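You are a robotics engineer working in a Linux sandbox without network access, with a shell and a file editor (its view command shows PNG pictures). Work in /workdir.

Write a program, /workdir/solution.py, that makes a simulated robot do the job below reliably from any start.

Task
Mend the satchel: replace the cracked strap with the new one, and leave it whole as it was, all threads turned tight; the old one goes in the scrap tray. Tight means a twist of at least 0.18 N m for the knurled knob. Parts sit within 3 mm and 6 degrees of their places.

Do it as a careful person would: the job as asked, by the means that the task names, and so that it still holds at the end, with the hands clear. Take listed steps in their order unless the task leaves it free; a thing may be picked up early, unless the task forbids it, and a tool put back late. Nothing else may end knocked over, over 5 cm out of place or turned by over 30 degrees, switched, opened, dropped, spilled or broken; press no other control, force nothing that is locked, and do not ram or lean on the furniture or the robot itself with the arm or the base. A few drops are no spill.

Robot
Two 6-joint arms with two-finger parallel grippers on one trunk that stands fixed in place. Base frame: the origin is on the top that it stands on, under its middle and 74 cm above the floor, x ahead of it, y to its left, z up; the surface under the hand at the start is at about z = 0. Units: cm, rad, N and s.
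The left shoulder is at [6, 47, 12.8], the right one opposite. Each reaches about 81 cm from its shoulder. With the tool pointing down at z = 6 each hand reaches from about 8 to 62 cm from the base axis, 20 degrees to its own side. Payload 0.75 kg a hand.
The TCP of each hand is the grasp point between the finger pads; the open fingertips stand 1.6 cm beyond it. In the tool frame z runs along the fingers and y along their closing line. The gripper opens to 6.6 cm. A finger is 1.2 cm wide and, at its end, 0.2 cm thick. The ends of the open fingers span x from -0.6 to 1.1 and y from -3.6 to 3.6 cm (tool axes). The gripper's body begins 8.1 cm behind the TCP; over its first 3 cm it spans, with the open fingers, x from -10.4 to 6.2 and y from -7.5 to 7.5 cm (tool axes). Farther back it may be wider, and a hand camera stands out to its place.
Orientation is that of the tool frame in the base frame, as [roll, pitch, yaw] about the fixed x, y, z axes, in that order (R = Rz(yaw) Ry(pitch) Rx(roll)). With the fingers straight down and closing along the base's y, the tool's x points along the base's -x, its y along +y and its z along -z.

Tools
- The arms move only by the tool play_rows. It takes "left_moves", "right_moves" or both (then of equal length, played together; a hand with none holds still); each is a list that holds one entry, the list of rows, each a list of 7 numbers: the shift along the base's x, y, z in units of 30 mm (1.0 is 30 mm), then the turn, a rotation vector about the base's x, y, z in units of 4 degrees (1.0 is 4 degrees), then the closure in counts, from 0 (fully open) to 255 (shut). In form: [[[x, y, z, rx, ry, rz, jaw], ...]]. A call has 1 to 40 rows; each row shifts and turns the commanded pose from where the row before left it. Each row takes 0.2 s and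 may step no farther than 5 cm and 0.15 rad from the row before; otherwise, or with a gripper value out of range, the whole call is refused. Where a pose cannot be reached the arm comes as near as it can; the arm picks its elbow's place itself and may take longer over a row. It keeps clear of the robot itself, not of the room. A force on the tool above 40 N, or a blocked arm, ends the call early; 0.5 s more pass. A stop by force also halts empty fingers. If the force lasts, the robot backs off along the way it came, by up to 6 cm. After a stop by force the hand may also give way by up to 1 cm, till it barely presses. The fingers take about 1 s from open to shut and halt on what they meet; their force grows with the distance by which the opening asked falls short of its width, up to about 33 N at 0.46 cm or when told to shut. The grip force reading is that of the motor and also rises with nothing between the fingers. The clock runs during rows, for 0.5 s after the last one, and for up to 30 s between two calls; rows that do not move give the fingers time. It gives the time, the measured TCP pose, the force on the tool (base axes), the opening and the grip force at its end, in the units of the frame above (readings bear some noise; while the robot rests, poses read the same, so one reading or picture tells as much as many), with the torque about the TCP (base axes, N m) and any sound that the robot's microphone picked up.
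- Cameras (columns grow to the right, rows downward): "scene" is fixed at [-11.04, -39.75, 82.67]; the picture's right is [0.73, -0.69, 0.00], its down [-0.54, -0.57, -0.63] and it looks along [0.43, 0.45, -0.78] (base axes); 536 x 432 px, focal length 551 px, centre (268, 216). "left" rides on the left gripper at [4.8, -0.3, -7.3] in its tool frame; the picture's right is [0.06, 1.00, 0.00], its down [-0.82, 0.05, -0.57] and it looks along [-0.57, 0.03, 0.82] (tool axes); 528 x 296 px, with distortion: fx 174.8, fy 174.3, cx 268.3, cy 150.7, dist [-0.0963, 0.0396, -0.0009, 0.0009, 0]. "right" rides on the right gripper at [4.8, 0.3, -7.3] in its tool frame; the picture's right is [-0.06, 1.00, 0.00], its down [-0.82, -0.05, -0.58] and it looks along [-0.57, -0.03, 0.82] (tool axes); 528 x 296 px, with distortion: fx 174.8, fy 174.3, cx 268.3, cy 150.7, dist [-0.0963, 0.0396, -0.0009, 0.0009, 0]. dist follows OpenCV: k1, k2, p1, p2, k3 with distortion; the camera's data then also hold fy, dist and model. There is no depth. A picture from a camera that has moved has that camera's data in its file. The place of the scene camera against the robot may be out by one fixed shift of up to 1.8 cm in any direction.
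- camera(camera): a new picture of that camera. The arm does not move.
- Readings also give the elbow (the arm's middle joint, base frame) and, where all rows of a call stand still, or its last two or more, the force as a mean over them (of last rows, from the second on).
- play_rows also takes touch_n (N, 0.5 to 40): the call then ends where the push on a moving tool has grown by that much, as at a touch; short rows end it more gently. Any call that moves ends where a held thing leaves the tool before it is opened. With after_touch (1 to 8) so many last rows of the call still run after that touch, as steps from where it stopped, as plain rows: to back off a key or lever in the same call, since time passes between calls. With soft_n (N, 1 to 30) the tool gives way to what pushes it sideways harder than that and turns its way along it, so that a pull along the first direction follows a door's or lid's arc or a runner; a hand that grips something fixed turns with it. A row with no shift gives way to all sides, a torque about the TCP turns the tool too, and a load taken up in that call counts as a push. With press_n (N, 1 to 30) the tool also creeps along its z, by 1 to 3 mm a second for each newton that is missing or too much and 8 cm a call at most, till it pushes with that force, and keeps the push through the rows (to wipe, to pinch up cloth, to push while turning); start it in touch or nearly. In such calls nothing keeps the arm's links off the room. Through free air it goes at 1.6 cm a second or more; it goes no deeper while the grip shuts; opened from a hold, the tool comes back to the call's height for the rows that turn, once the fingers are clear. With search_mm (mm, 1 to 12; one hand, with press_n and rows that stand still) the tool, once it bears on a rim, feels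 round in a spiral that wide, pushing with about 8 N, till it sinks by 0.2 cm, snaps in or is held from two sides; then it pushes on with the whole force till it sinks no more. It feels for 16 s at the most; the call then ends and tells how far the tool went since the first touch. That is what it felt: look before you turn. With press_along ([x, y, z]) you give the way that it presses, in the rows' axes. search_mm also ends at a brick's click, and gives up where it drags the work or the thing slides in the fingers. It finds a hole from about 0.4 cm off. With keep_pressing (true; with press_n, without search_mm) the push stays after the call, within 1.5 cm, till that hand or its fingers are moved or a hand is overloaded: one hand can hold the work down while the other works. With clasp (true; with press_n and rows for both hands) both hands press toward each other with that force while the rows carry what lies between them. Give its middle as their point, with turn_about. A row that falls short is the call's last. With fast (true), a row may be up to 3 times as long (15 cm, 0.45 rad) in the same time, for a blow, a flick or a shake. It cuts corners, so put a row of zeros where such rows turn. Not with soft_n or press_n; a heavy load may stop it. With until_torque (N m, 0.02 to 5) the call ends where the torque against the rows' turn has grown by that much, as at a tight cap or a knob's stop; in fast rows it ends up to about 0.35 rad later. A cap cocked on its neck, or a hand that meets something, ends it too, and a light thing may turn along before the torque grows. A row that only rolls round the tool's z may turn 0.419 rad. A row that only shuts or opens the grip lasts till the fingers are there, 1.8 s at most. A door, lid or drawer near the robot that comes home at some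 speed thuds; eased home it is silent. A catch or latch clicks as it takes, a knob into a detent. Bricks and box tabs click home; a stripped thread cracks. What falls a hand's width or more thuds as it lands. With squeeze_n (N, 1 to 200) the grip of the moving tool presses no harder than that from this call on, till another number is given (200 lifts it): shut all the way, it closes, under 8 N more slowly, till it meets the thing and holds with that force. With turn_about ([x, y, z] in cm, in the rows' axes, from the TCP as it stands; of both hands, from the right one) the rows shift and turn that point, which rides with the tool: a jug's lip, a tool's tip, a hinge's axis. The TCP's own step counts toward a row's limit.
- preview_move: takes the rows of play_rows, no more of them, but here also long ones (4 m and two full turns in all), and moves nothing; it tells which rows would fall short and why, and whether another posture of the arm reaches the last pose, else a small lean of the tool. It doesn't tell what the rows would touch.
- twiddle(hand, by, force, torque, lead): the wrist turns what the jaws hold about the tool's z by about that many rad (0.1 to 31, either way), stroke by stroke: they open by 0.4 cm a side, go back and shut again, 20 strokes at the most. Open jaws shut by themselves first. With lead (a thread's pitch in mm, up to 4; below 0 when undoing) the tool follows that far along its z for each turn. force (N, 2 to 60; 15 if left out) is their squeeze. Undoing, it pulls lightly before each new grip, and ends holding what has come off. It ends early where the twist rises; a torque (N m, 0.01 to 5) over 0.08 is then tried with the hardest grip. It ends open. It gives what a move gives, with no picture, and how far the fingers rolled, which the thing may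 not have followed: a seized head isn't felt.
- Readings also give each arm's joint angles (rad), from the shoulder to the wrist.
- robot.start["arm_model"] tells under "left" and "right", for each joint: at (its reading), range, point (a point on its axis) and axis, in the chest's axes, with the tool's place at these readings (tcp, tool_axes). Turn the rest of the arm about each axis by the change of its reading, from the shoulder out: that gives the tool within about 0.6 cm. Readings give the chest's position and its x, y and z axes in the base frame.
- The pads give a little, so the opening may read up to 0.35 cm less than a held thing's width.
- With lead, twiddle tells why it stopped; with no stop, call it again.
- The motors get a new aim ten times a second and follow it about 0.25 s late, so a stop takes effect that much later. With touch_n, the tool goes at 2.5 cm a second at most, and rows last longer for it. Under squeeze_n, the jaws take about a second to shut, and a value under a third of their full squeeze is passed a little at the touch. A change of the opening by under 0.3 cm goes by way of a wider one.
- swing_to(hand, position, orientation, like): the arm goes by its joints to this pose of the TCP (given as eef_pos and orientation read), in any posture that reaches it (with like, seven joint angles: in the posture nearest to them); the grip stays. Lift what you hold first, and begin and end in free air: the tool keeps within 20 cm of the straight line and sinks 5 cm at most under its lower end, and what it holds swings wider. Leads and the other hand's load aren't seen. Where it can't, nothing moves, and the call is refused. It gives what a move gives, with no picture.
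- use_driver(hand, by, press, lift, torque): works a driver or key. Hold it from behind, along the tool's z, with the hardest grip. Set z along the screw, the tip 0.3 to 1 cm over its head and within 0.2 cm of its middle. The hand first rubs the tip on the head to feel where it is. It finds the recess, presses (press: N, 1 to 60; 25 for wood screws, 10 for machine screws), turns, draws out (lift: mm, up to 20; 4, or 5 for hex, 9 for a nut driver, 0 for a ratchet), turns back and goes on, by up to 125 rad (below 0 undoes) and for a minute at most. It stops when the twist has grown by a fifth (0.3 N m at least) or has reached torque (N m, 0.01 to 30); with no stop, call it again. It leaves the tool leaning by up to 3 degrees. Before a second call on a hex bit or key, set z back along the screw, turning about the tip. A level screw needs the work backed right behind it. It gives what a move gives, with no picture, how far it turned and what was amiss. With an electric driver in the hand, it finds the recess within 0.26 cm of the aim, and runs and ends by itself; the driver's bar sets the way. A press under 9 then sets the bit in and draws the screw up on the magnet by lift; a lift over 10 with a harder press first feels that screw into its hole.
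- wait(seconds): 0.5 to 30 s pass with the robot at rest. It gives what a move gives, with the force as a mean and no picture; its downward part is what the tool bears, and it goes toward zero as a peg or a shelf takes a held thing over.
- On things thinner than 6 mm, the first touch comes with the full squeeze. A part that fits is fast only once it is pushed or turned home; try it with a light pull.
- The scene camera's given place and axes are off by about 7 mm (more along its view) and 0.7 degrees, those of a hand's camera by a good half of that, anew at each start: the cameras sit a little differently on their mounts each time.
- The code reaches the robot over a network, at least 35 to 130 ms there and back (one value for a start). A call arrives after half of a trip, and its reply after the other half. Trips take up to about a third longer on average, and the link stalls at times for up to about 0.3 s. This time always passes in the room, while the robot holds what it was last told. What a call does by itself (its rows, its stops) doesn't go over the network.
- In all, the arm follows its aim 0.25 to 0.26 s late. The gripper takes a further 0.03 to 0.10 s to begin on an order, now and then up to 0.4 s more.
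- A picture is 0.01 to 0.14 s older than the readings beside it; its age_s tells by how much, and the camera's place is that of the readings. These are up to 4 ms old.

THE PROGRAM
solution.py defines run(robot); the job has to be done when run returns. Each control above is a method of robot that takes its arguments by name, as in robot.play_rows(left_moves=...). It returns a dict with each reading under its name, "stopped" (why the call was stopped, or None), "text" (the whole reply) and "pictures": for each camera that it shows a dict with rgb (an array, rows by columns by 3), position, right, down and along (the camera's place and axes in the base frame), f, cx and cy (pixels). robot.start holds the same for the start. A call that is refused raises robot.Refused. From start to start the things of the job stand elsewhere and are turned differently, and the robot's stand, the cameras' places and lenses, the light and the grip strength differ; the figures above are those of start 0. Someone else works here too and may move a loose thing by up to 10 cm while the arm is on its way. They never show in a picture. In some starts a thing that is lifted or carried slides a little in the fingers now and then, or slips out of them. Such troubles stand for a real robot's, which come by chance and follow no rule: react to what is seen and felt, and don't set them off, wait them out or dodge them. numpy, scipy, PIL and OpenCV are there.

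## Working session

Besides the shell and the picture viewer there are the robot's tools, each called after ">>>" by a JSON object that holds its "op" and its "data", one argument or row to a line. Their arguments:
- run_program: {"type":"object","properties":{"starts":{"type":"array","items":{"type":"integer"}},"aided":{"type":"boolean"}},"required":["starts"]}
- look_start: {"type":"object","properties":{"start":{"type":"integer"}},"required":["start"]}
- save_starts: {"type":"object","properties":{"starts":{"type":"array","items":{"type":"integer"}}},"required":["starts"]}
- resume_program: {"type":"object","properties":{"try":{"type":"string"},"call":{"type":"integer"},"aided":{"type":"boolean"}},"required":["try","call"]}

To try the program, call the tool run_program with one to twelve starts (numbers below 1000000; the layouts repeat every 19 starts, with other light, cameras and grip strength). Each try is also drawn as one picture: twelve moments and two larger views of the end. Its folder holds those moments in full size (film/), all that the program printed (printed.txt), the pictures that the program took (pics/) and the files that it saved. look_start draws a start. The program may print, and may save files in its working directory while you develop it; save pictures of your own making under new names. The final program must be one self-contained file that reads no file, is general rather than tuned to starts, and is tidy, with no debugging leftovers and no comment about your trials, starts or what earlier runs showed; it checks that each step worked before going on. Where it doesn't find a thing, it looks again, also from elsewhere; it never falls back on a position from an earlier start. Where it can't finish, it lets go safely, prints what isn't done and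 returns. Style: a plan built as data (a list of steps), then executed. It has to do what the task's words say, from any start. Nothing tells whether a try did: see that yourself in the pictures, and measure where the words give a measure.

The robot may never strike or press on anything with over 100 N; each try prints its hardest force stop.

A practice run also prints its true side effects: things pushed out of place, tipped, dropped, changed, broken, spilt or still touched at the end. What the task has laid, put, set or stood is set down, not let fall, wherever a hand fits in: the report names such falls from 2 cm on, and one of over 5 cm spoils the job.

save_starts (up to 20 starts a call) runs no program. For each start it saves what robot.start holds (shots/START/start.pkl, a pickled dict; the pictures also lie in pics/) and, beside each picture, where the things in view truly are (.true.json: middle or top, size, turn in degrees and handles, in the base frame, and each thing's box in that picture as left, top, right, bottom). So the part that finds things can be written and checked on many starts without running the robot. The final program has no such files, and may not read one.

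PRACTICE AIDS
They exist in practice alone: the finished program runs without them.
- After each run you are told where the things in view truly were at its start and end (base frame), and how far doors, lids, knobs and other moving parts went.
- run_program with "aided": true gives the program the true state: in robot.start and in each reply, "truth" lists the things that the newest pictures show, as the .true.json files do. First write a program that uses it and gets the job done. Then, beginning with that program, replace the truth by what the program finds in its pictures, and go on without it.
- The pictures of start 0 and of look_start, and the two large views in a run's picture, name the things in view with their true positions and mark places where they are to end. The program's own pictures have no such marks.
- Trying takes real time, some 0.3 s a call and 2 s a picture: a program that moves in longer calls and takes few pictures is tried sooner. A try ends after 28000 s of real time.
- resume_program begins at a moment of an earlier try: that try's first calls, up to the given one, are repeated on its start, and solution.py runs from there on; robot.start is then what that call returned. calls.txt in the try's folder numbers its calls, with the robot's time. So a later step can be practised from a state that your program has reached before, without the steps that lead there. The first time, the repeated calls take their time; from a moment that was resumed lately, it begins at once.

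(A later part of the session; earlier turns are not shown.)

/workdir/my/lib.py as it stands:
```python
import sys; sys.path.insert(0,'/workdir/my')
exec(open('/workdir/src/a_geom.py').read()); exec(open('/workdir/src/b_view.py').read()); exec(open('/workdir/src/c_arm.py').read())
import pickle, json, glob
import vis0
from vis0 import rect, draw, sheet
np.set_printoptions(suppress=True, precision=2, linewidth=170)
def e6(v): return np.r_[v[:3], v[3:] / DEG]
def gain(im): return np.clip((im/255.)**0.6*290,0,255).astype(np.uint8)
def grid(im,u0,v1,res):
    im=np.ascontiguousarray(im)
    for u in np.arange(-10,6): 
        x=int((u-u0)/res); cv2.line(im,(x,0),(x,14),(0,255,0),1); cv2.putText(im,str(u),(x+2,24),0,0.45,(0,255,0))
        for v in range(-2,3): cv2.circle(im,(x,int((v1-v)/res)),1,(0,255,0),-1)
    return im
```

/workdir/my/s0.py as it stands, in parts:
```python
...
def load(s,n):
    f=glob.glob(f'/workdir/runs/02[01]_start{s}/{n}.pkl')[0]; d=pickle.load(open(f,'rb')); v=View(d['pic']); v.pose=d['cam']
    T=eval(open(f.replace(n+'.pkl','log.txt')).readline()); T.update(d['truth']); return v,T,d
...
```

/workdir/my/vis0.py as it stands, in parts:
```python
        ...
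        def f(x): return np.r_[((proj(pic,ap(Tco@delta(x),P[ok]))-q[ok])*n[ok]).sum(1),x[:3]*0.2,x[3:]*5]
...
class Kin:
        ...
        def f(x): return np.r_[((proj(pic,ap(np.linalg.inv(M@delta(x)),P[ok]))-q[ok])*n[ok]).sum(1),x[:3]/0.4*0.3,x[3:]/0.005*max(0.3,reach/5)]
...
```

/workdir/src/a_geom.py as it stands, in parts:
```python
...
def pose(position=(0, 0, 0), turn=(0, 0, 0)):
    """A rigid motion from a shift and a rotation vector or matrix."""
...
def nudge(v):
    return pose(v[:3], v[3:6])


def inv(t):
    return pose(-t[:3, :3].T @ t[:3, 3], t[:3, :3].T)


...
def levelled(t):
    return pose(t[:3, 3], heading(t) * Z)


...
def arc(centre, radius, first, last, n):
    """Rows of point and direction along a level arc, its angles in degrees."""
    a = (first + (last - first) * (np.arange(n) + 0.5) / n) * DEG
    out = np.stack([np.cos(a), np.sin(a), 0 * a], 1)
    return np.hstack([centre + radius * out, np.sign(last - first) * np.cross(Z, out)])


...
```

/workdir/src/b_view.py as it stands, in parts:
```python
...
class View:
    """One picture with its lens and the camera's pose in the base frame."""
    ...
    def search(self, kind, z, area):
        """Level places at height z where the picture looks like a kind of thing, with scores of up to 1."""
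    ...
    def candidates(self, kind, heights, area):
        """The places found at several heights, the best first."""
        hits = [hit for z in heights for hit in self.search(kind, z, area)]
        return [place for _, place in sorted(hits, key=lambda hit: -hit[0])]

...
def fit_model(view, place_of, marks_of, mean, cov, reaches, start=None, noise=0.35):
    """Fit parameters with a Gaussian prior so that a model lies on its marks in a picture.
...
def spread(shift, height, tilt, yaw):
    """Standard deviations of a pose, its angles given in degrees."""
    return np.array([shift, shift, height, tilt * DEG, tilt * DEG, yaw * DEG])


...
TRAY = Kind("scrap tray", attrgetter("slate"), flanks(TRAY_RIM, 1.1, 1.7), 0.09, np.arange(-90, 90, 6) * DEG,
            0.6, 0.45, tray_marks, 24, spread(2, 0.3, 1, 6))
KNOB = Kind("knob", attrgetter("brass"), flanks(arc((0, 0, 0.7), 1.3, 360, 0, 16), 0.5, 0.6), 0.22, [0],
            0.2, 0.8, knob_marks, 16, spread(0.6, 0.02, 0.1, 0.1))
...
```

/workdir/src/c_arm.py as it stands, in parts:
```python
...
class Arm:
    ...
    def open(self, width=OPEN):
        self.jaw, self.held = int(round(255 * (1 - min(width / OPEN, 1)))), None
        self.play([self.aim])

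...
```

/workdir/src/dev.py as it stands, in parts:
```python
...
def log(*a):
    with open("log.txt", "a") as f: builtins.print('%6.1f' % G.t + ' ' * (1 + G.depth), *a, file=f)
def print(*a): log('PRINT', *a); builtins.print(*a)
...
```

View /tmp/m.png

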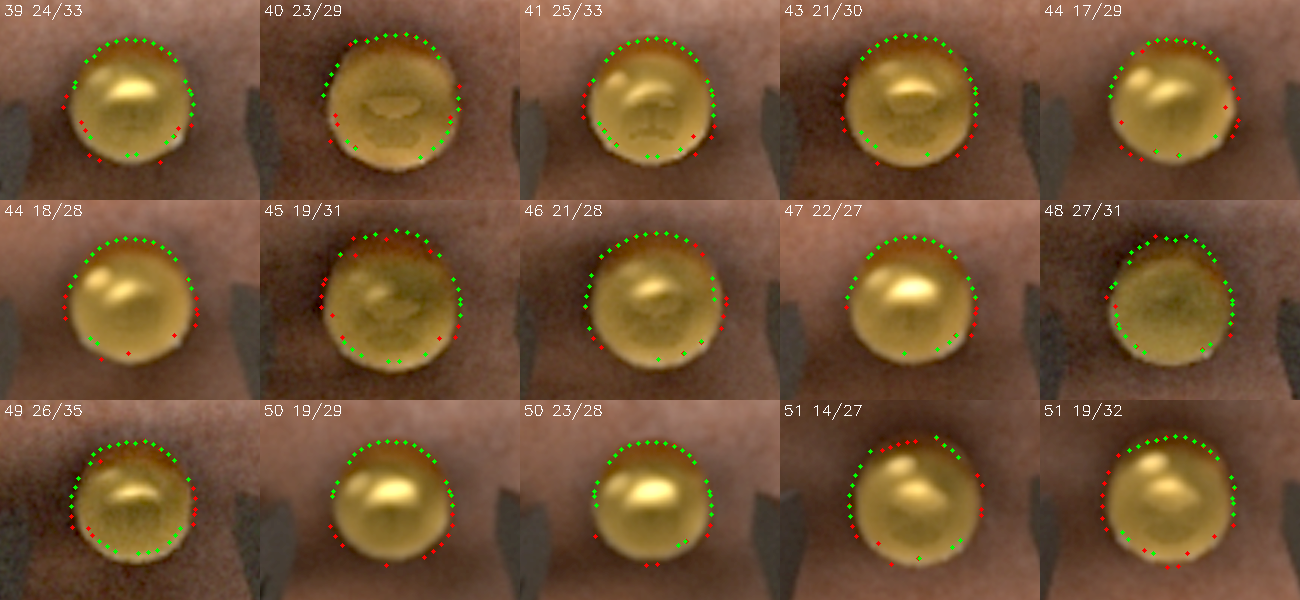

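```bash
cd /workdir/my; cat > kn4.py <<'EOF'
from lib import *
S=[]
for run in sorted(glob.glob('/workdir/runs/02[89]_start*')):
    L=open(run+'/log.txt').read().splitlines()
    for i,l in enumerate(L):
        if 'PIC' in l and any('locate knob' in x for x in L[i+1:i+5]) and not any('PIC' in x for x in L[i+1:i+2]):
            n=l.split('PIC ')[1].split()[0]
            d=pickle.load(open(f'{run}/{n}.pkl','rb')); v=View(d['pic']); v.pose=d['cam']
            if d['held'] is not None: continue
            x,y=d['tool'][:2,3]
            c=v.candidates(KNOB,[6.0],((x-4,x+4),(y-4,y+4)))
            if c: S.append((v,c[0],d['tool'][2,3]<10))
print(len(S))
for rings in [((1.2, 0), (1.3, 0.86), (0.93, 1.25), (0.45, 1.55)),((1.25, 0), (1.35, 0.86), (0.98, 1.27), (0.45, 1.58)),((1.28, 0), (1.38, 0.86), (1.0, 1.3), (0.45, 1.6)),((1.33, 0), (1.36, 0.6), (1.0, 1.1), (0.45, 1.45)),((1.3, 0), (1.36, 0.75), (0.93, 1.25)),((1.36, 0), (1.36, 0.8), (1.1,1.3))]:
    KNOB_RINGS = np.vstack([arc((0, 0, z), r, 360, 0, 72) for r, z in rings])
    N=[]
    for v,g,near in S:
        base=inv(v.pose)@g
        fits=[fit_model(v,lambda w: base@nudge(w),KNOB.marks,np.zeros(6),np.diag(KNOB.sd**2),r) for r in ((5, 3, 3, 2), (14, 8, 5, 3, 3, 2))]
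        p,_,m=max(fits,key=lambda f:len(f[2])); N.append((len(m),near,*(inv(levelled(v.pose@pose(turn=[0,0,np.pi/2])))[:3,:3]@p[:3])[:2]))
    N=np.array(N); near=N[:,1]>0
    print(rings,'near',np.percentile(N[near,0],[0,10,50]),N[near,2:].mean(0),'far',np.percentile(N[~near,0],[0,10,50]),N[~near,2:].mean(0))
EOF
python kn4.py
```

```text
55
((1.2, 0), (1.3, 0.86), (0.93, 1.25), (0.45, 1.55)) near [13.  17.4 23. ] [0.02 0.13] far [15.  18.5 22.5] [0.12 0.13]
((1.25, 0), (1.35, 0.86), (0.98, 1.27), (0.45, 1.58)) near [13.  17.4 23. ] [0.02 0.13] far [15.  18.5 22.5] [0.12 0.13]
((1.28, 0), (1.38, 0.86), (1.0, 1.3), (0.45, 1.6)) near [13.  17.4 23. ] [0.02 0.13] far [15.  18.5 22.5] [0.12 0.13]
((1.33, 0), (1.36, 0.6), (1.0, 1.1), (0.45, 1.45)) near [13.  17.4 23. ] [0.02 0.13] far [15.  18.5 22.5] [0.12 0.13]
((1.3, 0), (1.36, 0.75), (0.93, 1.25)) near [13.  17.4 23. ] [0.02 0.13] far [15.  18.5 22.5] [0.12 0.13]
((1.36, 0), (1.36, 0.8), (1.1, 1.3)) near [13.  17.4 23. ] [0.02 0.13] far [15.  18.5 22.5] [0.12 0.13]
```

```bash
cd /workdir/my; sed -i 's/^    KNOB_RINGS = /    import lib; lib.KNOB_RINGS = /' kn4.py; python kn4.py
```

```text
55
((1.2, 0), (1.3, 0.86), (0.93, 1.25), (0.45, 1.55)) near [13.  17.4 23. ] [0.02 0.13] far [15.  18.5 22.5] [0.12 0.13]
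((1.25, 0), (1.35, 0.86), (0.98, 1.27), (0.45, 1.58)) near [14.  17.8 19. ] [0.09 0.12] far [16.  18.  22.5] [0.17 0.11]
((1.28, 0), (1.38, 0.86), (1.0, 1.3), (0.45, 1.6)) near [18. 19. 21.] [0.13 0.11] far [17.  20.5 26. ] [0.21 0.1 ]
((1.33, 0), (1.36, 0.6), (1.0, 1.1), (0.45, 1.45)) near [15. 16. 19.] [0.17 0.11] far [15.  18.  22.5] [0.26 0.11]
((1.3, 0), (1.36, 0.75), (0.93, 1.25)) near [14.  16.8 20. ] [0.14 0.11] far [15. 18. 22.] [0.23 0.11]
((1.36, 0), (1.36, 0.8), (1.1, 1.3)) near [16.  18.8 22. ] [0.23 0.11] far [18. 21. 25.] [0.31 0.11]
```

```bash
cd /workdir/my; cat > tr1.py <<'EOF'
from lib import *
ims=[]
for n in '027_start0/p23 027_start38/p29 027_start42/p23 027_start5/p23'.split():
    d=pickle.load(open(f'/workdir/runs/{n}.pkl','rb')); v=View(d['pic']); v.pose=d['cam']
    g=d['place']; base=inv(v.pose)@g
    p,_,m=fit_model(v,lambda w: base@nudge(w),TRAY.marks,np.zeros(6),np.diag(spread(.3,.2,.5,1)**2),(8,5,3,3))
    x,y,z=g[:3,3]
    print(n,len(m),e6(p),[(round(float(s),2),(inv(g)@q)[:2,3]) for s,q in v.search(TRAY._replace(least=0.3),z,((x-7,x+7),(y-7,y+7)))])
    im=gain(d['pic']['rgb']).copy()
    for q in m[:,3:5]: cv2.circle(im,tuple(int(t) for t in (q+0.5)),2,(0,255,0),-1)
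    ims.append(im)
cv2.imwrite('/tmp/m.png',np.vstack([np.hstack(ims[:2]),np.hstack(ims[2:])])[...,::-1])
EOF
python tr1.py; head -c 1500 ../runs/024_start14/log.txt; head -5 ../runs/024_start14/calls.txt | cut -c1-200
```

```text
027_start0/p23 24 [-0.04  0.01 -0.01  0.07  0.35  0.1 ] [(0.32, array([-1.12, -7.7 ])), (0.4, array([-1.38,  1.03]))]
027_start38/p29 25 [-0.08  0.03  0.02 -0.15  0.08  0.01] [(0.41, array([-1.37,  1.04])), (0.34, array([ 5.15, -5.72]))]
027_start42/p23 26 [-0.09  0.05 -0.02  0.06  0.12 -0.13] [(0.4, array([-0.56,  1.35]))]
027_start5/p23 27 [-0.06  0.18 -0.02 -0.21  0.59  0.16] [(0.5, array([-1.02,  1.39]))]
   7.7  start aim-mid [ -0.45 -18.04 -11.66   1.48   0.68  -0.47]
  11.3  again aim-mid [  0.71 -18.78 -12.     1.17   0.64   0.57]
  15.4  roll_to -2.9 r in None [  21.76   -1.83   15.08   -0.96   -1.04 -123.77] F [ 0.3  0.9 -0.6] tw -0.00 w 6.6
  23.9  pure roll aim-mid [  0.07 -18.26 -13.89   0.04   0.19  -1.52]
  28.0  roll_to -2.9 r in None [  21.77   -1.74   15.14   -0.85   -0.76 -123.63] F [-0.8  1.1 -0.7] tw -0.01 w 6.6
  36.4  pure roll aim-mid [ -1.   -17.46 -14.72  -0.64   1.87   0.11]
  40.4  roll_to -2.9 r in None [  21.75   -1.77   15.15   -0.85   -0.91 -123.79] F [ 0.3  1.  -0.3] tw -0.02 w 6.6
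  59.6  glide back aim-mid [  2.25 -21.67  -6.02   0.4   -2.89   1.17]
  63.6  roll_to -2.9 r in None [  21.96   -2.06   15.9    -0.03   -0.15 -124.03] F [ 1.9  2.6 -0.3] tw -0.03 w 6.6
  82.8  glide back aim-mid [  1.66 -20.07 -12.39  -1.19   1.27   1.28]
  86.8  roll_to -2.9 r in None [  21.97   -2.22   14.64   -1.61   -1.7  -123.89] F [-0.1 -0.5 -0.7] tw -0.01 w 6.6
 106.0  glide back aim-mid [  2.39 -24.17  -8.05  -1.73   3.99   4.59]
 110.4  anchored aim-mid [ -0.47 -22.54  -6.42   0.61  -2.86  -2.2 ]
 123.4  tiny rows aim-mid [ -0.32 -29.61   7.15   1.06  -6.69   0.11]
 136.3  tiny rows aim-mid [ -1.37 -39.35  20.37   2.07 -12.74  -3.83]
 150.9  slow roll aim-mid [  2.1  -39.65  17.37  -2.17 -15.41  -0.51]
 165.5  slow roll aim-mid [  2.2  -39.12  20.85  -5.87 -11.94  -3.66]
 180.8  slow roll + tiny aim-mid [  3.91 -42.72  22.37  -6.52 -13.1   -4.43]
 196.2  slow r1 0.8 s swing_to
2 4.2 s play_rows
3 5.9 s play_rows
4 7.7 s play_rows
5 9.5 s play_rows
```

View /tmp/m.png

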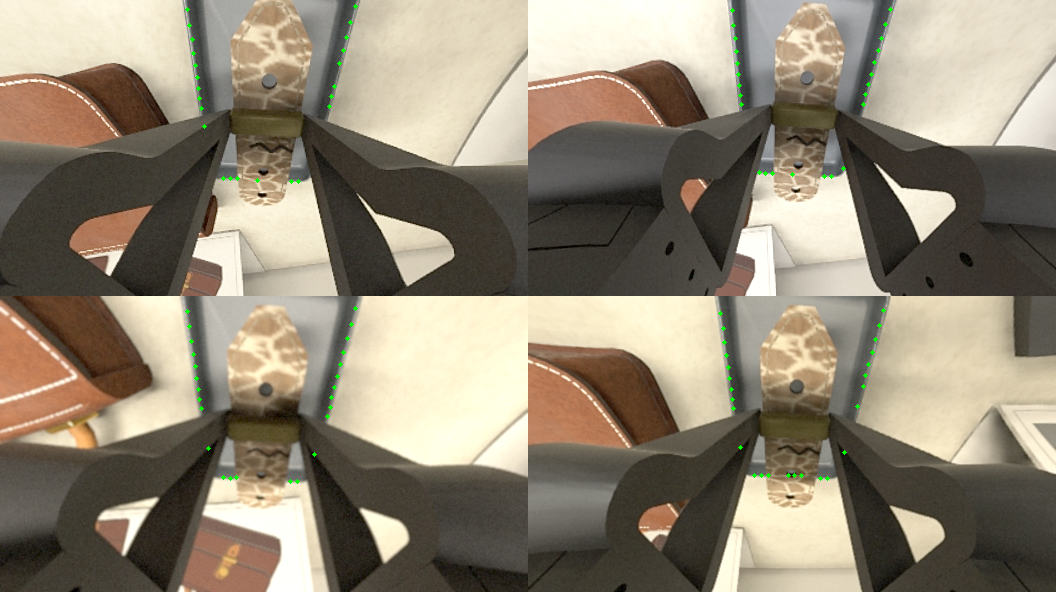

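```bash
cd /workdir/src; wc -l *.py; cat a_geom.py b_view.py
```

```text
  143 a_geom.py
  216 b_view.py
  328 c_arm.py
  408 d_job.py
   88 dev.py
   15 x12.py
 1198 total
"""Mend the satchel: swap its cracked strap for the new one and screw the knob back on tight.

Lengths are in cm and poses are 4x4 matrices in the base frame. The joints are soft and their readings are off by some
degrees, so every fine move is made against what the hand's own camera sees.
"""
from collections import namedtuple
from contextlib import suppress
from functools import cached_property
from operator import attrgetter

import cv2
import numpy as np
from scipy.spatial.transform import Rotation

X, Y, Z = np.eye(3)
DEG = np.pi / 180


class Trouble(Exception):
    """A step did not work."""


class Missing(Trouble):
    """A thing is not where it was looked for, or out of reach there."""


# ---------------------------------------------------------------- geometry

def pose(position=(0, 0, 0), turn=(0, 0, 0)):
    """A rigid motion from a shift and a rotation vector or matrix."""
    turn = np.asarray(turn, float)
    t = np.eye(4)
    t[:3, :3] = turn if turn.ndim == 2 else cv2.Rodrigues(turn)[0]
    t[:3, 3] = position
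    return t


DOWN = pose(turn=np.diag([-1.0, 1.0, -1.0]))


def spot(x, y, z, yaw=0):
    """A tool pose with the fingers straight down, its yaw in degrees."""
    return pose((x, y, z), yaw * DEG * Z) @ DOWN


def nudge(v):
    return pose(v[:3], v[3:6])


def inv(t):
    return pose(-t[:3, :3].T @ t[:3, 3], t[:3, :3].T)


def carry(t, points):
    return np.asarray(points, float) @ t[:3, :3].T + t[:3, 3]


def gap(a, b):
    """Shift and rotation vector, in base axes, that take pose b to pose a."""
    return np.r_[a[:3, 3] - b[:3, 3], Rotation.from_matrix(a[:3, :3] @ b[:3, :3].T).as_rotvec()]


def moved(t, v):
    """Pose t shifted, and turned about its own origin, in base axes."""
    v = np.r_[v, np.zeros(6 - len(v))]
    return pose(t[:3, 3] + v[:3], nudge(v)[:3, :3] @ t[:3, :3])


def heading(t):
    return np.arctan2(t[1, 0], t[0, 0])


def levelled(t):
    return pose(t[:3, 3], heading(t) * Z)


def wrap(angle):
    return (angle + np.pi) % (2 * np.pi) - np.pi


def norm(v):
    return float(np.linalg.norm(v))


def squared(axes):
    """The rotation nearest to three rounded axes."""
    u, _, vt = np.linalg.svd(np.array(axes, float).T)
    return u @ vt


def line(a, b, n):
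    """Rows of point and direction along a straight edge."""
    a, b = np.array(a, float), np.array(b, float)
    share = (np.arange(n)[:, None] + 0.5) / n
    return np.hstack([a + (b - a) * share, np.tile((b - a) / norm(b - a), (n, 1))])


def arc(centre, radius, first, last, n):
    """Rows of point and direction along a level arc, its angles in degrees."""
    a = (first + (last - first) * (np.arange(n) + 0.5) / n) * DEG
    out = np.stack([np.cos(a), np.sin(a), 0 * a], 1)
    return np.hstack([centre + radius * out, np.sign(last - first) * np.cross(Z, out)])


def mirrored(*curves):
    """Curves and their image across y = 0, all running the same way round."""
    half = np.vstack(curves)
    return np.vstack([half, half * [1, -1, 1, -1, 1, -1]])


def flanks(curve, inner, outer):
    """Pairs of points to the right and to the left of a level curve."""
    side = np.cross(curve[:, 3:], Z)
    return np.stack([curve[:, :3] + inner * side, curve[:, :3] - outer * side], 1)


# ---------------------------------------------------------------- shapes
# The satchel's frame lies on its flap at the foot of the stud, x toward the handle; a fitted strap has the same frame.
# The frames of the knob and the tray lie under their middles.

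FLAP_Z, TRAY_FLOOR = 6.0, 0.4
STRAP_MIDDLE, STRAP_ENDS = np.array([-2.6, 0, 0]), np.array([[-9, 0, 0], [3.8, 0, 0]])
STITCHES = mirrored(
    line((-2.3, 2.3, 0), (-2.3, 9.95, 0), 16), arc((0.5, 9.95, 0), 2.8, 180, 90, 8),
    line((0.5, 12.75, 0), (7.95, 12.75, 0), 13), line((8.25, 12.4, 0), (8.25, 0, 0), 18),
    line((-8.77, 2.0, -0.34), (-8.77, 10.65, -0.34), 16), arc((-6.77, 10.65, -0.34), 2.0, 180, 90, 6),
    line((-6.77, 12.65, -0.34), (-1.95, 12.65, -0.34), 8))
STRAP_SEAM = mirrored(
    line((-8.75, 0, 0.4), (-8.75, 0.2, 0.4), 1), line((-8.62, 0.38, 0.4), (-7.35, 1.35, 0.4), 6),
    line((-7.1, 1.42, 0.4), (-4.8, 1.42, 0.4), 6), line((-2.6, 1.42, 0.4), (2.08, 1.42, 0.4), 10),
    arc((2.08, 0, 0.4), 1.42, 90, 0, 5))
STRAP_EDGE = mirrored(
    line((-9, 0.45, 0.4), (-7.35, 1.7, 0.4), 5), line((-7.2, 1.7, 0.4), (-4.7, 1.7, 0.4), 5),
    line((-3, 1.7, 0.4), (2.1, 1.7, 0.4), 10), arc((2.1, 0, 0.4), 1.7, 90, 0, 6),
    line((-4.12, 1.2, 0.5), (-4.12, 0, 0.5), 4), line((-3.12, 0, 0.5), (-3.12, 1.2, 0.5), 4))
TRAY_RIM = mirrored(
    line((-8.2, 0, 2.5), (-8.2, 4.4, 2.5), 6), line((-7.4, 5.2, 2.5), (7.4, 5.2, 2.5), 18),
    line((8.2, 4.4, 2.5), (8.2, 0, 2.5), 6))
KNOB_RINGS = np.vstack([arc((0, 0, z), r, 360, 0, 72) for r, z in ((1.2, 0), (1.3, 0.86), (0.93, 1.25), (0.45, 1.55))])
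COMPASS = arc((0, 0, 0), 1, 0, 360, 36)[:, :2]
FINGER = np.vstack([line((1.611, 1.928, -2.35), (0.908, 0.318, 1.216), 14),
                    line((0.613, 0.003, 1.535), (0.229, -0.011, 1.504), 3),
                    line((-0.335, 0.054, 0.934), (-1.943, 0.504, -3.425), 14)])


# ---------------------------------------------------------------- pictures

class View:
    """One picture with its lens and the camera's pose in the base frame."""

    def __init__(self, picture):
        self.rgb = np.asarray(picture["rgb"], np.float32)
        red, green, blue = np.moveaxis(self.rgb, -1, 0)
        self.pale = green + blue + 20
        self.warm = (red - blue) / (red + blue + 20)
        self.dark = -np.log(red + 10)
        red, green, blue = np.moveaxis(cv2.GaussianBlur(self.rgb, (0, 0), 0.9), -1, 0)
        self.brass = (green - blue) / (green + blue + 10)
        self.tan = np.clip(np.log((red + 6) / (green + 6)) + 0.12, 0, np.abs(np.log((green + 6) / (blue + 6)))) ** 2
        self.focal = np.array([picture["f"], picture.get("fy", picture["f"])])
        self.centre = np.array([picture["cx"], picture["cy"]]) - 0.5
        self.dist = picture.get("dist", np.zeros(5))
        self.pose = pose(picture["position"], squared([picture[k] for k in ("right", "down", "along")]))

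    @cached_property
    def thread(self):
        """High near thin bright lines on red leather."""
        lines = cv2.morphologyEx(np.log(self.pale), cv2.MORPH_TOPHAT, np.ones((5, 5)))
        lines *= cv2.blur(self.warm, (9, 9)) > 0.22
        return cv2.GaussianBlur(cv2.dilate(lines, np.ones((5, 5))), (0, 0), 2)

    @cached_property
    def slate(self):
        """High on blue-grey, and unknown on the black of the robot."""
        light = self.rgb.mean(2)
        lit = light > 0.3 * np.percentile(light, 80)
        return np.where(lit, -self.warm - 0.05 * np.log(light + 1), np.nan).astype(np.float32)

    @cached_property
    def tint(self):
        """Colour without brightness."""
        return np.diff(np.log(cv2.GaussianBlur(self.rgb, (0, 0), 1.5) + 6))

    def project(self, points):
        """Pixels of points in the camera's frame."""
        x, y = np.moveaxis(points[..., :2] / np.maximum(points[..., 2:], 0.1), -1, 0)
        k1, k2, p1, p2, k3 = self.dist
        r2 = x * x + y * y
        radial = 1 + r2 * (k1 + r2 * (k2 + r2 * k3))
        bent = np.stack([x * radial + 2 * p1 * x * y + p2 * (r2 + 2 * x * x),
                         y * radial + p1 * (r2 + 2 * y * y) + 2 * p2 * x * y], -1)
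        return bent * self.focal + self.centre

    def inside(self, pixels, margin=3):
        size = np.array(self.rgb.shape[1::-1])
        return ((pixels > margin) & (pixels < size - 1 - margin)).all(-1)

    def sample(self, image, pixels):
        flat = np.clip(pixels, -9, 9999).reshape(len(pixels), -1, 2).astype(np.float32)
        values = cv2.remap(image, flat, None, cv2.INTER_LINEAR, borderMode=cv2.BORDER_REPLICATE)
        return values.reshape(pixels.shape[:-1] + image.shape[2:])

    def profiles(self, image, place, curve, reach, spread=2):
        """Image values across a model curve, in half-pixel steps from its left to its right."""
        pixels = self.project(carry(place, curve[:, :3]))
        along = self.project(carry(place, curve[:, :3] + 0.02 * curve[:, 3:])) - pixels
        along /= np.linalg.norm(along, axis=1, keepdims=True) + 1e-9
        across = along[:, ::-1] * [-1, 1]
        steps = np.arange(-2 * reach, 2 * reach + 1) / 2
        grid = (pixels[:, None, None] + steps[:, None, None] * across[:, None, None]
                + np.arange(-spread, spread + 1)[:, None] * along[:, None, None])
        return pixels, across, self.sample(image, grid).mean(2)

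    def misses(self, place, marks):
        """How far, in pixels, the model lies beside the marks (rows: point, pixel, normal)."""
        return ((self.project(carry(place, marks[:, :3])) - marks[:, 3:5]) * marks[:, 5:7]).sum(1)

    def stitches(self, place, curve, reach, flank=3, least=0.25):
        """Marks on the thin bright lines nearest to a model curve."""
        k = 2 * flank
        pixels, across, rows = self.profiles(self.pale, place, curve, reach + flank, 3)
        rise = np.log(rows[:, k:-k] / np.maximum(rows[:, :-2 * k], rows[:, 2 * k:]))
        best = rise.argmax(1) + k
        steps = np.arange(1 - k, k)
        near = np.take_along_axis(rows, best[:, None] + steps, 1)
        floor = 0.6 * near[:, [0, -1]].max(1) + 0.4 * near.max(1)
        weight = np.maximum(near - floor[:, None], 0) + 1e-9
        offset = (best + weight @ steps / weight.sum(1)) / 2 - reach - flank
        found = pixels + offset[:, None] * across
        keep = (rise.max(1) > least) & self.inside(found) & self.inside(pixels)
        return np.hstack([curve[:, :3], found, across])[keep]

    def edges(self, image, place, curve, reach, least):
        """Marks where an image's values rise most steeply across a model curve."""
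        pixels, across, rows = self.profiles(image, place, curve, reach + 2, 1)
        rise = rows[:, 6:-2] - rows[:, 2:-6]
        best = rise.argmax(1)
        near = np.take_along_axis(rows, best[:, None] + np.arange(9), 1)
        weight = np.maximum(np.diff(near), 0) ** 2 + 1e-12
        offset = (best + weight @ (np.arange(8) - 3.5) / weight.sum(1)) / 2 - reach
        found = pixels + offset[:, None] * across
        keep = (rise.max(1) > least) & self.inside(found) & self.inside(pixels)
        return np.hstack([curve[:, :3], found, across])[keep]

    def finger_edges(self, place, width, reach):
        """Marks where the dark fingers end."""
        curve = mirrored(FINGER + [0, width / 2, 0, 0, 0, 0])
        pixels, across, rows = self.profiles(self.rgb.max(2) + 8, place, curve, reach + 4)
        rise = np.log(rows[:, 12:-4] / rows[:, 4:-12]) * (rows[:, 4:-12] < 80)
        best = rise.argmax(1) + 9
        weight = np.maximum(np.diff(np.take_along_axis(rows, best[:, None] + np.arange(-6, 7), 1)), 0) ** 2 + 1e-9
        offset = (best + weight @ (np.arange(12) - 5.5) / weight.sum(1)) / 2 - reach - 4
        found = pixels + offset[:, None] * across
        return np.hstack([curve[:, :3], found, across])[(rise.max(1) > 0.45) & self.inside(found)]

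    def search(self, kind, z, area):
        """Level places at height z where the picture looks like a kind of thing, with scores of up to 1."""
        pad = int(np.linalg.norm(kind.pairs[..., :2], axis=-1).max() / kind.cell) + 2
        xs, ys = (np.arange(low - pad * kind.cell, high + pad * kind.cell, kind.cell) for low, high in area)
        grid = np.stack(np.broadcast_arrays(xs[:, None], ys, z + kind.pairs[..., 2].mean()), -1)
        points = carry(inv(self.pose), grid)
        pixels = self.project(points)
        seen = (np.linalg.norm(points[..., :2], axis=-1) < 2.2 * points[..., 2]) & self.inside(pixels, 1)
        top = np.where(seen, self.sample(kind.image(self), pixels), np.nan) / kind.contrast
        rows, columns = len(xs) - 2 * pad, len(ys) - 2 * pad
        scores = np.zeros((len(kind.yaws), rows, columns), np.float32)
        for score, yaw in zip(scores, kind.yaws):
            cells = np.rint(carry(pose(turn=yaw * Z), kind.pairs)[..., :2] / kind.cell).astype(int) + pad
            for (a, b), (c, d) in cells:
                rise = top[a:a + rows, b:b + columns] - top[c:c + rows, d:d + columns]
                score += np.where(np.isnan(rise), 0.2, np.clip(rise, -0.5, 1)) / len(cells)
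        best = scores.max(0)
        peaks = np.argwhere((best == cv2.dilate(best, np.ones((pad, pad)))) & (best > kind.least))
        return [(best[i, j], pose((xs[i + pad], ys[j + pad], z), kind.yaws[scores[:, i, j].argmax()] * Z))
                for i, j in peaks]

    def candidates(self, kind, heights, area):
        """The places found at several heights, the best first."""
        hits = [hit for z in heights for hit in self.search(kind, z, area)]
        return [place for _, place in sorted(hits, key=lambda hit: -hit[0])]

    def locate(self, kind, guess, sd):
        """The pose near a guess at which a thing's marks agree, or None."""
        base = inv(self.pose) @ guess
        fits = [fit_model(self, lambda v: base @ nudge(v), kind.marks, np.zeros(6), np.diag(sd ** 2), reaches)
                for reaches in ((5, 3, 3, 2), (14, 8, 5, 3, 3, 2))]
        v, _, marks = max(fits, key=lambda fit: len(fit[2]))
        return guess @ nudge(v) if len(marks) >= kind.enough else None


def fit_model(view, place_of, marks_of, mean, cov, reaches, start=None, noise=0.35):
    """Fit parameters with a Gaussian prior so that a model lies on its marks in a picture.

    Returns the parameters, their covariance and the marks that agree."""
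    root = np.linalg.cholesky(cov)
    u = np.zeros(len(mean)) if start is None else np.linalg.solve(root, start - mean)
    for reach in reaches:
        marks = marks_of(view, place_of(mean + root @ u), reach)
        scale = max(reach / 5, 0.5)
        for _ in range(3):
            miss = view.misses(place_of(mean + root @ u), marks)
            slope = np.stack([view.misses(place_of(mean + root @ (u + 1e-3 * e)), marks) - miss
                              for e in np.eye(len(u))], 1) / 1e-3
            weight = 1 / (1 + (miss / scale) ** 2) / (2 * noise * scale) ** 2
            info = np.eye(len(u)) + slope.T @ (weight[:, None] * slope)
            u = u - np.linalg.solve(info, u + slope.T @ (weight * miss))
    fitted = mean + root @ u
    return fitted, root @ np.linalg.inv(info) @ root.T, marks[np.abs(view.misses(place_of(fitted), marks)) < 1.2]


def satchel_marks(view, place, reach):
    return view.stitches(place, STITCHES, reach)


def strap_marks(view, place, reach):
    if reach > 3:
        return view.edges(view.tan, place, STRAP_EDGE, reach, 0.04)
    return view.stitches(place, STRAP_SEAM, reach, 2, 0.06)


def tray_marks(view, place, reach):
    return view.edges(view.dark, place, TRAY_RIM, reach, 0.25)


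def knob_marks(view, place, reach):
    rim = np.unique((view.project(carry(place, KNOB_RINGS[:, :3])) @ COMPASS.T).argmax(0))
    return view.edges(view.brass, place, KNOB_RINGS[rim], reach, 0.1)


def spread(shift, height, tilt, yaw):
    """Standard deviations of a pose, its angles given in degrees."""
    return np.array([shift, shift, height, tilt * DEG, tilt * DEG, yaw * DEG])


# A kind of thing is first searched for: its image should be higher by `contrast` at the first point of each pair
# than at the second. It is then fitted to its marks, of which `enough` have to agree.
Kind = namedtuple("Kind", "name image pairs contrast yaws cell least marks enough sd")
SATCHEL = Kind("satchel", attrgetter("thread"), flanks(STITCHES[::2], 0, -2.2), 0.3, np.arange(-88, 89, 4) * DEG,
               0.5, 0.3, satchel_marks, 35, spread(2, 0.02, 0.1, 6))
TRAY = Kind("scrap tray", attrgetter("slate"), flanks(TRAY_RIM, 1.1, 1.7), 0.09, np.arange(-90, 90, 6) * DEG,
            0.6, 0.45, tray_marks, 24, spread(2, 0.3, 1, 6))
KNOB = Kind("knob", attrgetter("brass"), flanks(arc((0, 0, 0.7), 1.3, 360, 0, 16), 0.5, 0.6), 0.22, [0],
            0.2, 0.8, knob_marks, 16, spread(0.6, 0.02, 0.1, 0.1))
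NEW_STRAP = Kind("new strap", attrgetter("tan"), flanks(STRAP_EDGE, 0.6, 0.6), 0.15, np.arange(0, 360, 8) * DEG,
                 0.4, 0.55, strap_marks, 24, np.array([1.2, 1.2, 0.7, 2 * DEG, 6 * DEG, 6 * DEG]))


def cracked_strap(view, place):
    """The kind of the cracked strap, known by the colour that it has in a picture at this place."""
    leather = view.project(carry(inv(view.pose) @ place, NEW_STRAP.pairs[:, 0]))
    colour = np.median(view.sample(view.tint, leather[view.inside(leather)]), 0)

    def likeness(view):
        return np.exp(-np.square((view.tint - colour) / 0.17).sum(2))

    def marks(view, place, reach):
        return view.edges(likeness(view), place, STRAP_EDGE, reach, 0.15)

    return NEW_STRAP._replace(name="cracked strap", image=likeness, contrast=0.45, least=0.7, marks=marks, enough=40)
```

```bash
cd /workdir/src; cat c_arm.py
```

```text
# ---------------------------------------------------------------- an arm

JOINTS = [0, 1, 3, 4, 5, 6]                         # the readings that belong to real joints
BENT = [0.2, 1.6, 0, 1.3, 0.8]                      # a working posture, from the second joint on
WRIST, STRETCH = 20.0, 59.8                         # TCP to wrist; shoulder to wrist at the most
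ELBOW_ROOM = 2.5                                    # how far the elbow may go behind the shoulder, toward a wall
SPIN = 2.97                                         # the last joint's range to either side
OPEN, EMPTY = 6.6, 1.5                              # the grip's width when open; under which it holds nothing
ROW_UNITS, ROW_GRAIN = np.repeat([3, 4 * DEG], 3), np.repeat([0.01, 0.01 * DEG], 3)
FIRM, HARDEST = 20, 200                             # squeezes
CLEAR = 11.5                                        # the TCP's height for crossing the table
# What an arm estimates: its joints' offsets, its camera's seat, the watched thing's pose and the tool's play.
OFFSETS, MOUNT, THING, SLACK = (slice(i, i + 6) for i in (0, 6, 12, 18))
MOUNT_SD, SLACK_SD = spread(0.5, 0.5, 0.3, 0.3), spread(0.06, 0.06, 0.12, 0.12)


class Arm:
    """One arm: its kinematics, what its camera has taught about its errors, and its moves."""

    def __init__(self, robot, side):
        self.robot, self.side = robot, side
        start = robot.start
        model = start["arm_model"][side]
        chest = pose(start["chest position"], squared(start["chest axes"]))
        self.zero = np.array(model["at"])[JOINTS]
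        self.limits = np.array(model["range"])[JOINTS]
        self.pivots = carry(chest, np.array(model["point"])[JOINTS])
        axes = np.array(model["axis"])[JOINTS] @ chest[:3, :3].T
        self.axes = axes / np.linalg.norm(axes, axis=1, keepdims=True)
        self.home = chest @ pose(model["tcp"], squared(model["tool_axes"]))
        self.clockwise = np.sign(self.axes[5] @ self.home[:3, 2])
        self.jaw, self.held, self.sense, self.bias = 0, None, None, None
        self.take(start)
        self.aim, self.command = self.q, self.forward(self.q)
        self.mount = inv(self.forward(self.q)) @ View(start["pictures"][side]).pose
        self.kind, self.origin, self.state = None, np.eye(4), np.zeros(24)
        self.cov = np.diag(np.r_[np.array([1, 1.2, 1.2, 2.5, 2.5, 2.5]) * DEG, MOUNT_SD, np.ones(6), SLACK_SD] ** 2)

    # kinematics, by the readings

    def links(self, q):
        frames = [np.eye(4)]
        for pivot, axis, angle in zip(self.pivots, self.axes, q - self.zero):
            turn = cv2.Rodrigues(axis * angle)[0]
            frames.append(frames[-1] @ pose(pivot - turn @ pivot, turn))
        return frames

    def forward(self, q):
        return self.links(q)[-1] @ self.home

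    def jacobian(self, q):
        frames = self.links(q)
        tcp = (frames[-1] @ self.home)[:3, 3]
        axes = np.array([f[:3, :3] @ a for f, a in zip(frames, self.axes)])
        pivots = np.array([carry(f, p) for f, p in zip(frames, self.pivots)])
        return np.hstack([np.cross(axes, tcp - pivots), axes]).T

    def inverse(self, target, q):
        """Joint angles near q for a pose, or None if it is out of reach."""
        for _ in range(40):
            miss = gap(target, self.forward(q))
            if np.abs(miss).max() < 1e-5:
                return q
            step = np.linalg.lstsq(self.jacobian(q), miss, rcond=1e-5)[0]
            q = q + step * min(1, 0.3 / np.abs(step).max())
        return None

    def take(self, reply):
        """Keep the readings of a reply; the pose refines the rounded joint angles."""
        read = pose(reply[self.side + "_eef_pos"],
                    Rotation.from_euler("xyz", reply[self.side + "_orientation"]).as_matrix())
        self.readings = list(reply[self.side + "_joint angles"])
        angles = np.array(self.readings)[JOINTS]
        noise = np.r_[[0.015] * 3, [6e-4] * 3]
        both = np.vstack([self.jacobian(angles) / noise[:, None], np.eye(6) / 1e-3])
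        miss = np.r_[gap(read, self.forward(angles)) / noise, np.zeros(6)]
        self.q = angles + np.linalg.lstsq(both, miss, rcond=None)[0]
        self.width = reply[self.side + "_grip_width"]
        self.force = np.array(reply[self.side + "_contact_force"])
        self.twist = -np.array(reply[self.side + "_wrist_torque"]) @ read[:3, 2]

    # kinematics, as they truly are

    def tool(self, q=None, state=None):
        state = self.state if state is None else state
        return moved(self.forward((self.q if q is None else q) + state[OFFSETS]), state[SLACK])

    def camera(self, state=None):
        state = self.state if state is None else state
        return self.tool(state=state) @ self.mount @ nudge(state[MOUNT])

    def place(self, state=None):
        """Where the watched thing is."""
        return self.origin @ nudge((self.state if state is None else state)[THING])

    def at(self, u, v, z):
        """The tool's pose, fingers down, at a point of the watched thing."""
        return self.place() @ spot(u, v, z)

    def angles_for(self, target, seed):
        """The joint readings near a seed at which the tool is truly at a pose, or None."""
        q = self.inverse(moved(target, -self.state[SLACK]), seed + self.state[OFFSETS])
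        return None if q is None else q - self.state[OFFSETS]

    def posture(self, target):
        """Joint readings for a pose that keep the arm within its limits and off the wall, or None."""
        yaw = heading(target @ DOWN)
        q = self.angles_for(moved(target, np.r_[0, 0, 0, -yaw * Z]), np.r_[self.zero[0], BENT])
        if q is not None:
            q[5] -= self.clockwise * yaw
            q = self.angles_for(target, q)
        if q is None:
            return None
        near = self.q[5] + wrap(q[5] - self.q[5])
        q[5] = np.clip(near if abs(near) < SPIN + 0.3 else wrap(near), -SPIN, SPIN)
        links = self.links(q)
        stretch = norm(carry(links[-1] @ self.home, -WRIST * Z) - self.pivots[1])
        behind = abs(carry(links[2], self.pivots[2])[1]) - abs(self.pivots[1][1])
        within = ((q > self.limits[:, 0] + 0.05) & (q < self.limits[:, 1] - 0.05)).all()
        return q if within and stretch < STRETCH and behind < ELBOW_ROOM else None

    def reach(self, target):
        """Joint readings for a pose, with the tool leaned about its TCP no more than it takes to get there."""
        about = np.cross(Z, target[:3, 3] - self.pivots[1])
        for lean in sorted(np.arange(-48, 49, 2) * DEG, key=abs):
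            q = self.posture(moved(target, np.r_[0, 0, 0, lean * about / norm(about)]))
            if q is not None:
                return q
        raise Missing(f"the {self.side} arm cannot reach {np.round(target[:3, 3])}")

    # learning from pictures

    def forget(self, part, mean, sd):
        self.state[part] = mean
        self.cov[part, :] = self.cov[:, part] = 0
        self.cov[part, part] = np.diag(np.square(sd))

    def watch(self, kind, place):
        self.kind, self.origin = kind, place
        self.forget(THING, 0, kind.sd)
        self.cov[OFFSETS, OFFSETS] += np.eye(6) * (0.1 * DEG) ** 2

    def doubt(self, shift=0.25, yaw=1.0):
        """Allow for the watched thing having slid."""
        self.cov[THING, THING] += np.diag(spread(shift, 0, 0, yaw) ** 2)

    def picture(self):
        view = View(self.robot.camera(camera=self.side)["pictures"][self.side])
        self.forget(SLACK, 0, SLACK_SD)
        view.pose = self.camera()
        return view

    def fit_mount(self, view):
        """Learn from the fingers' outline how the camera sits on the hand."""
        def place_of(v):
            return inv(self.mount @ nudge(v))

        def marks_of(view, place, reach):
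            return view.finger_edges(place, self.width, reach)

        fits = [fit_model(view, place_of, marks_of, np.zeros(6), np.diag(MOUNT_SD ** 2), (30, 20, 12, 6, 3),
                          np.r_[0, 0, z, 0, 0, 0]) for z in (0, -0.9, 0.9)]
        mount, cov, marks = max(fits, key=lambda fit: len(fit[2]))
        if len(marks) < 48:
            return False
        self.forget(MOUNT, mount, np.zeros(6))
        self.cov[MOUNT, MOUNT] = cov
        return True

    def fit(self, view, guesses=None):
        """Learn where the hand is against the watched thing, starting from the estimate or from fresh guesses."""
        def place_of(state):
            return inv(self.camera(state)) @ self.place(state)

        fits = []
        for guess in guesses or [None]:
            if guess is None:
                self.doubt(0.05, 0.1)
            else:
                self.origin = guess
                self.forget(THING, 0, self.kind.sd)
            for reaches in [(8, 5, 3, 3)] if guess is None else [(8, 5, 3, 3), (18, 12, 8, 5, 3, 3)]:
                fits.append((self.origin, *fit_model(view, place_of, self.kind.marks, self.state, self.cov, reaches)))
        origin, state, cov, marks = max(fits, key=lambda fit: len(fit[3]))
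        if len(marks) < self.kind.enough:
            return False
        self.origin, self.state, self.cov = origin, state, cov
        view.pose = self.camera()
        return True

    def look(self, afresh=False):
        """Take a picture and find the watched thing in it, where it was or, failing that, nearby."""
        view, kind, place = self.picture(), self.kind, self.place()
        if not afresh and self.fit(view):
            return view
        x, y, z = place[:3, 3]
        if self.fit(view, [place, *view.candidates(kind, [z], ((x - 7, x + 7), (y - 7, y + 7)))[:1]]):
            return view
        raise Missing(f"the {kind.name} is not where it was")

    def against(self):
        """Where the TCP is in the watched thing's frame."""
        return (inv(self.place()) @ self.tool())[:3, 3]

    # moves

    def play(self, aims, **options):
        """Send the command through a list of joint angles, one row each; what rounding leaves over is carried on."""
        for first in range(0, len(aims), 40):
            command, rows = self.command, []
            for aim in aims[first:first + 40]:
                step = np.round(gap(self.forward(aim), command) / ROW_GRAIN) * ROW_GRAIN
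                command = moved(command, step)
                rows.append([*(step / ROW_UNITS).tolist(), self.jaw])
            reply = self.robot.play_rows(**{self.side + "_moves": [rows]}, **options)
            self.take(reply)
            if reply["stopped"]:
                self.aim, self.command = self.q, self.forward(self.q)
                raise Trouble(reply["stopped"])
            self.aim, self.command = aim, command
            if self.held is not None and self.width < EMPTY:
                raise Trouble("the load has slipped out of the fingers")

    def anchor(self):
        """Name the commanded pose outright, in free air, so that it is known exactly."""
        self.aim, self.command = self.q, self.forward(self.q)
        angles = Rotation.from_matrix(self.command[:3, :3]).as_euler("xyz")
        self.take(self.robot.swing_to(hand=self.side, position=self.command[:3, 3].tolist(),
                                      orientation=angles.tolist(), like=self.readings))

    def lead(self, q, sense=0):
        """How far the command has to lead the joints, against the arm's weight and their friction."""
        lever = norm((carry(self.forward(q), -WRIST * Z) - self.pivots[1])[:2])
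        return (np.array([0, -0.41 * lever, -9, 0, 0, 0]) + sense * np.array([5, 0.25 * lever, 8, 2, 2, 5])) * 1e-3

    def relax(self, press=0.0):
        """Bring the command to the middle of the friction, where the joints rest most firmly, or so far below it."""
        down = np.linalg.solve(self.jacobian(self.q), np.r_[-press * Z, 0, 0, 0])
        self.play([self.q + self.lead(self.q) + down])

    def glide(self, target, pace=2.5):
        """Move the TCP in a straight line to a pose; the wrist turns the way that its joints allow."""
        way, here = self.reach(target) - self.q, self.tool()[:3, 3]
        shift = target[:3, 3] - here
        rows = int(np.ceil(max(norm(shift) / pace, np.abs(way).max() / 0.1, 1.5) * 1.6))
        path = [self.q] * 3
        for share in (1 - np.cos(np.pi * np.arange(1, rows + 1) / rows)) / 2:
            between = self.q + way * share
            q = self.angles_for(pose(here + shift * share, self.tool(between)[:3, :3]), between)
            path.append(between if q is None else np.r_[q[:5], np.clip(q[5], -SPIN, SPIN)])
        self.play([q + self.lead(q, np.clip((q - before) / 2e-3, -1, 1)) for before, q in zip(path, path[3:])])

    def travel(self, target):
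        """Go to a pose by way of a height that clears all things on the table."""
        here = self.tool()
        if norm(gap(target, here)[:2]) > 4 or norm(gap(target, here)[3:]) > 0.3:
            for via in (here, target):
                if via[2, 3] < CLEAR - 0.5:
                    self.glide(moved(via, (CLEAR - via[2, 3]) * Z))
        self.glide(target)

    def rise(self, height):
        """Go straight up by so much, gently at first; returns how far the tool came."""
        start = self.tool()
        self.glide(moved(start, height * Z), pace=max(height / 4, 0.25))
        return self.tool()[2, 3] - start[2, 3]

    def settle(self, target, within=0.05, towards=-Z):
        """Come to a pose finely: every joint arrives from the same side, so its friction repeats."""
        goal = self.reach(target)
        sense = np.sign(np.linalg.solve(self.jacobian(goal), np.r_[towards, 0, 0, 0]) + 1e-3)
        if not np.array_equal(sense, self.sense):
            self.sense, self.bias = sense, np.zeros(6)
        run_up = 2 * (self.lead(goal, sense) - self.lead(goal)) + 0.008 * sense
        for attempt in range(7):
            aim = goal + self.lead(goal, sense) + self.bias
            self.play([aim - share * run_up for share in (1, 1, 0.45, 0.25, 0.1, 0, 0)])
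            miss = gap(self.tool(), self.tool(goal))
            self.bias = self.bias + (goal - self.q) * (0.9 if norm(miss[:3]) > 0.25 else 0.5)
            if norm(miss[:3] * [1, 1, 0.4]) < within * (1 + attempt / 5) and norm(miss[3:]) < 0.6 * DEG:
                break

    def sink(self, depth, towards=-Z):
        """Go on from a settled pose in short steps; returns whether the tool came to bear on something."""
        start, aim, q = self.tool(), self.aim, self.q
        for asked in np.linspace(0, depth, int(np.ceil(depth / 0.2)) + 1)[1:]:
            goal = self.angles_for(moved(start, towards * asked), q)
            if goal is None:
                raise Trouble(f"the {self.side} arm cannot reach down")
            self.play([(self.aim + aim + goal - q) / 2, aim + goal - q])
            lag = asked - gap(self.tool(), start)[:3] @ towards
            if lag > 0.28 or (lag > 0.1 and -self.force @ towards > 3.5):
                return True
        return False

    def roll(self, angle):
        """Turn the last joint alone; a positive angle is clockwise from above."""
        rows = int(np.ceil(abs(angle) / 0.148 + 1e-6))
        way = np.r_[np.zeros(5), angle * self.clockwise]
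        self.play([self.aim + way * (i + 1) / rows for i in range(rows)])

    def roll_to(self, angle):
        self.roll(angle - self.aim[5] * self.clockwise)

    def open(self, width=OPEN):
        self.jaw, self.held = int(round(255 * (1 - min(width / OPEN, 1)))), None
        self.play([self.aim])

    def grip(self, width, squeeze=FIRM):
        """Shut the fingers on a thing of a known width."""
        self.jaw = 255
        self.play([self.aim], squeeze_n=squeeze)
        if abs(self.width - width) > 0.35:
            raise Trouble(f"the fingers shut at {self.width} cm, not at {width} cm")

    def held_back(self):
        """Pull up a little; returns whether what is gripped stays where it is."""
        start = self.tool()
        for height in (0.45, 0.7, 1.0):
            self.glide(moved(start, height * Z), pace=0.25)
            if self.force[2] < -6:
                break
            if self.tool()[2, 3] > start[2, 3] + 0.3:
                return False
        self.relax()
        return True
```

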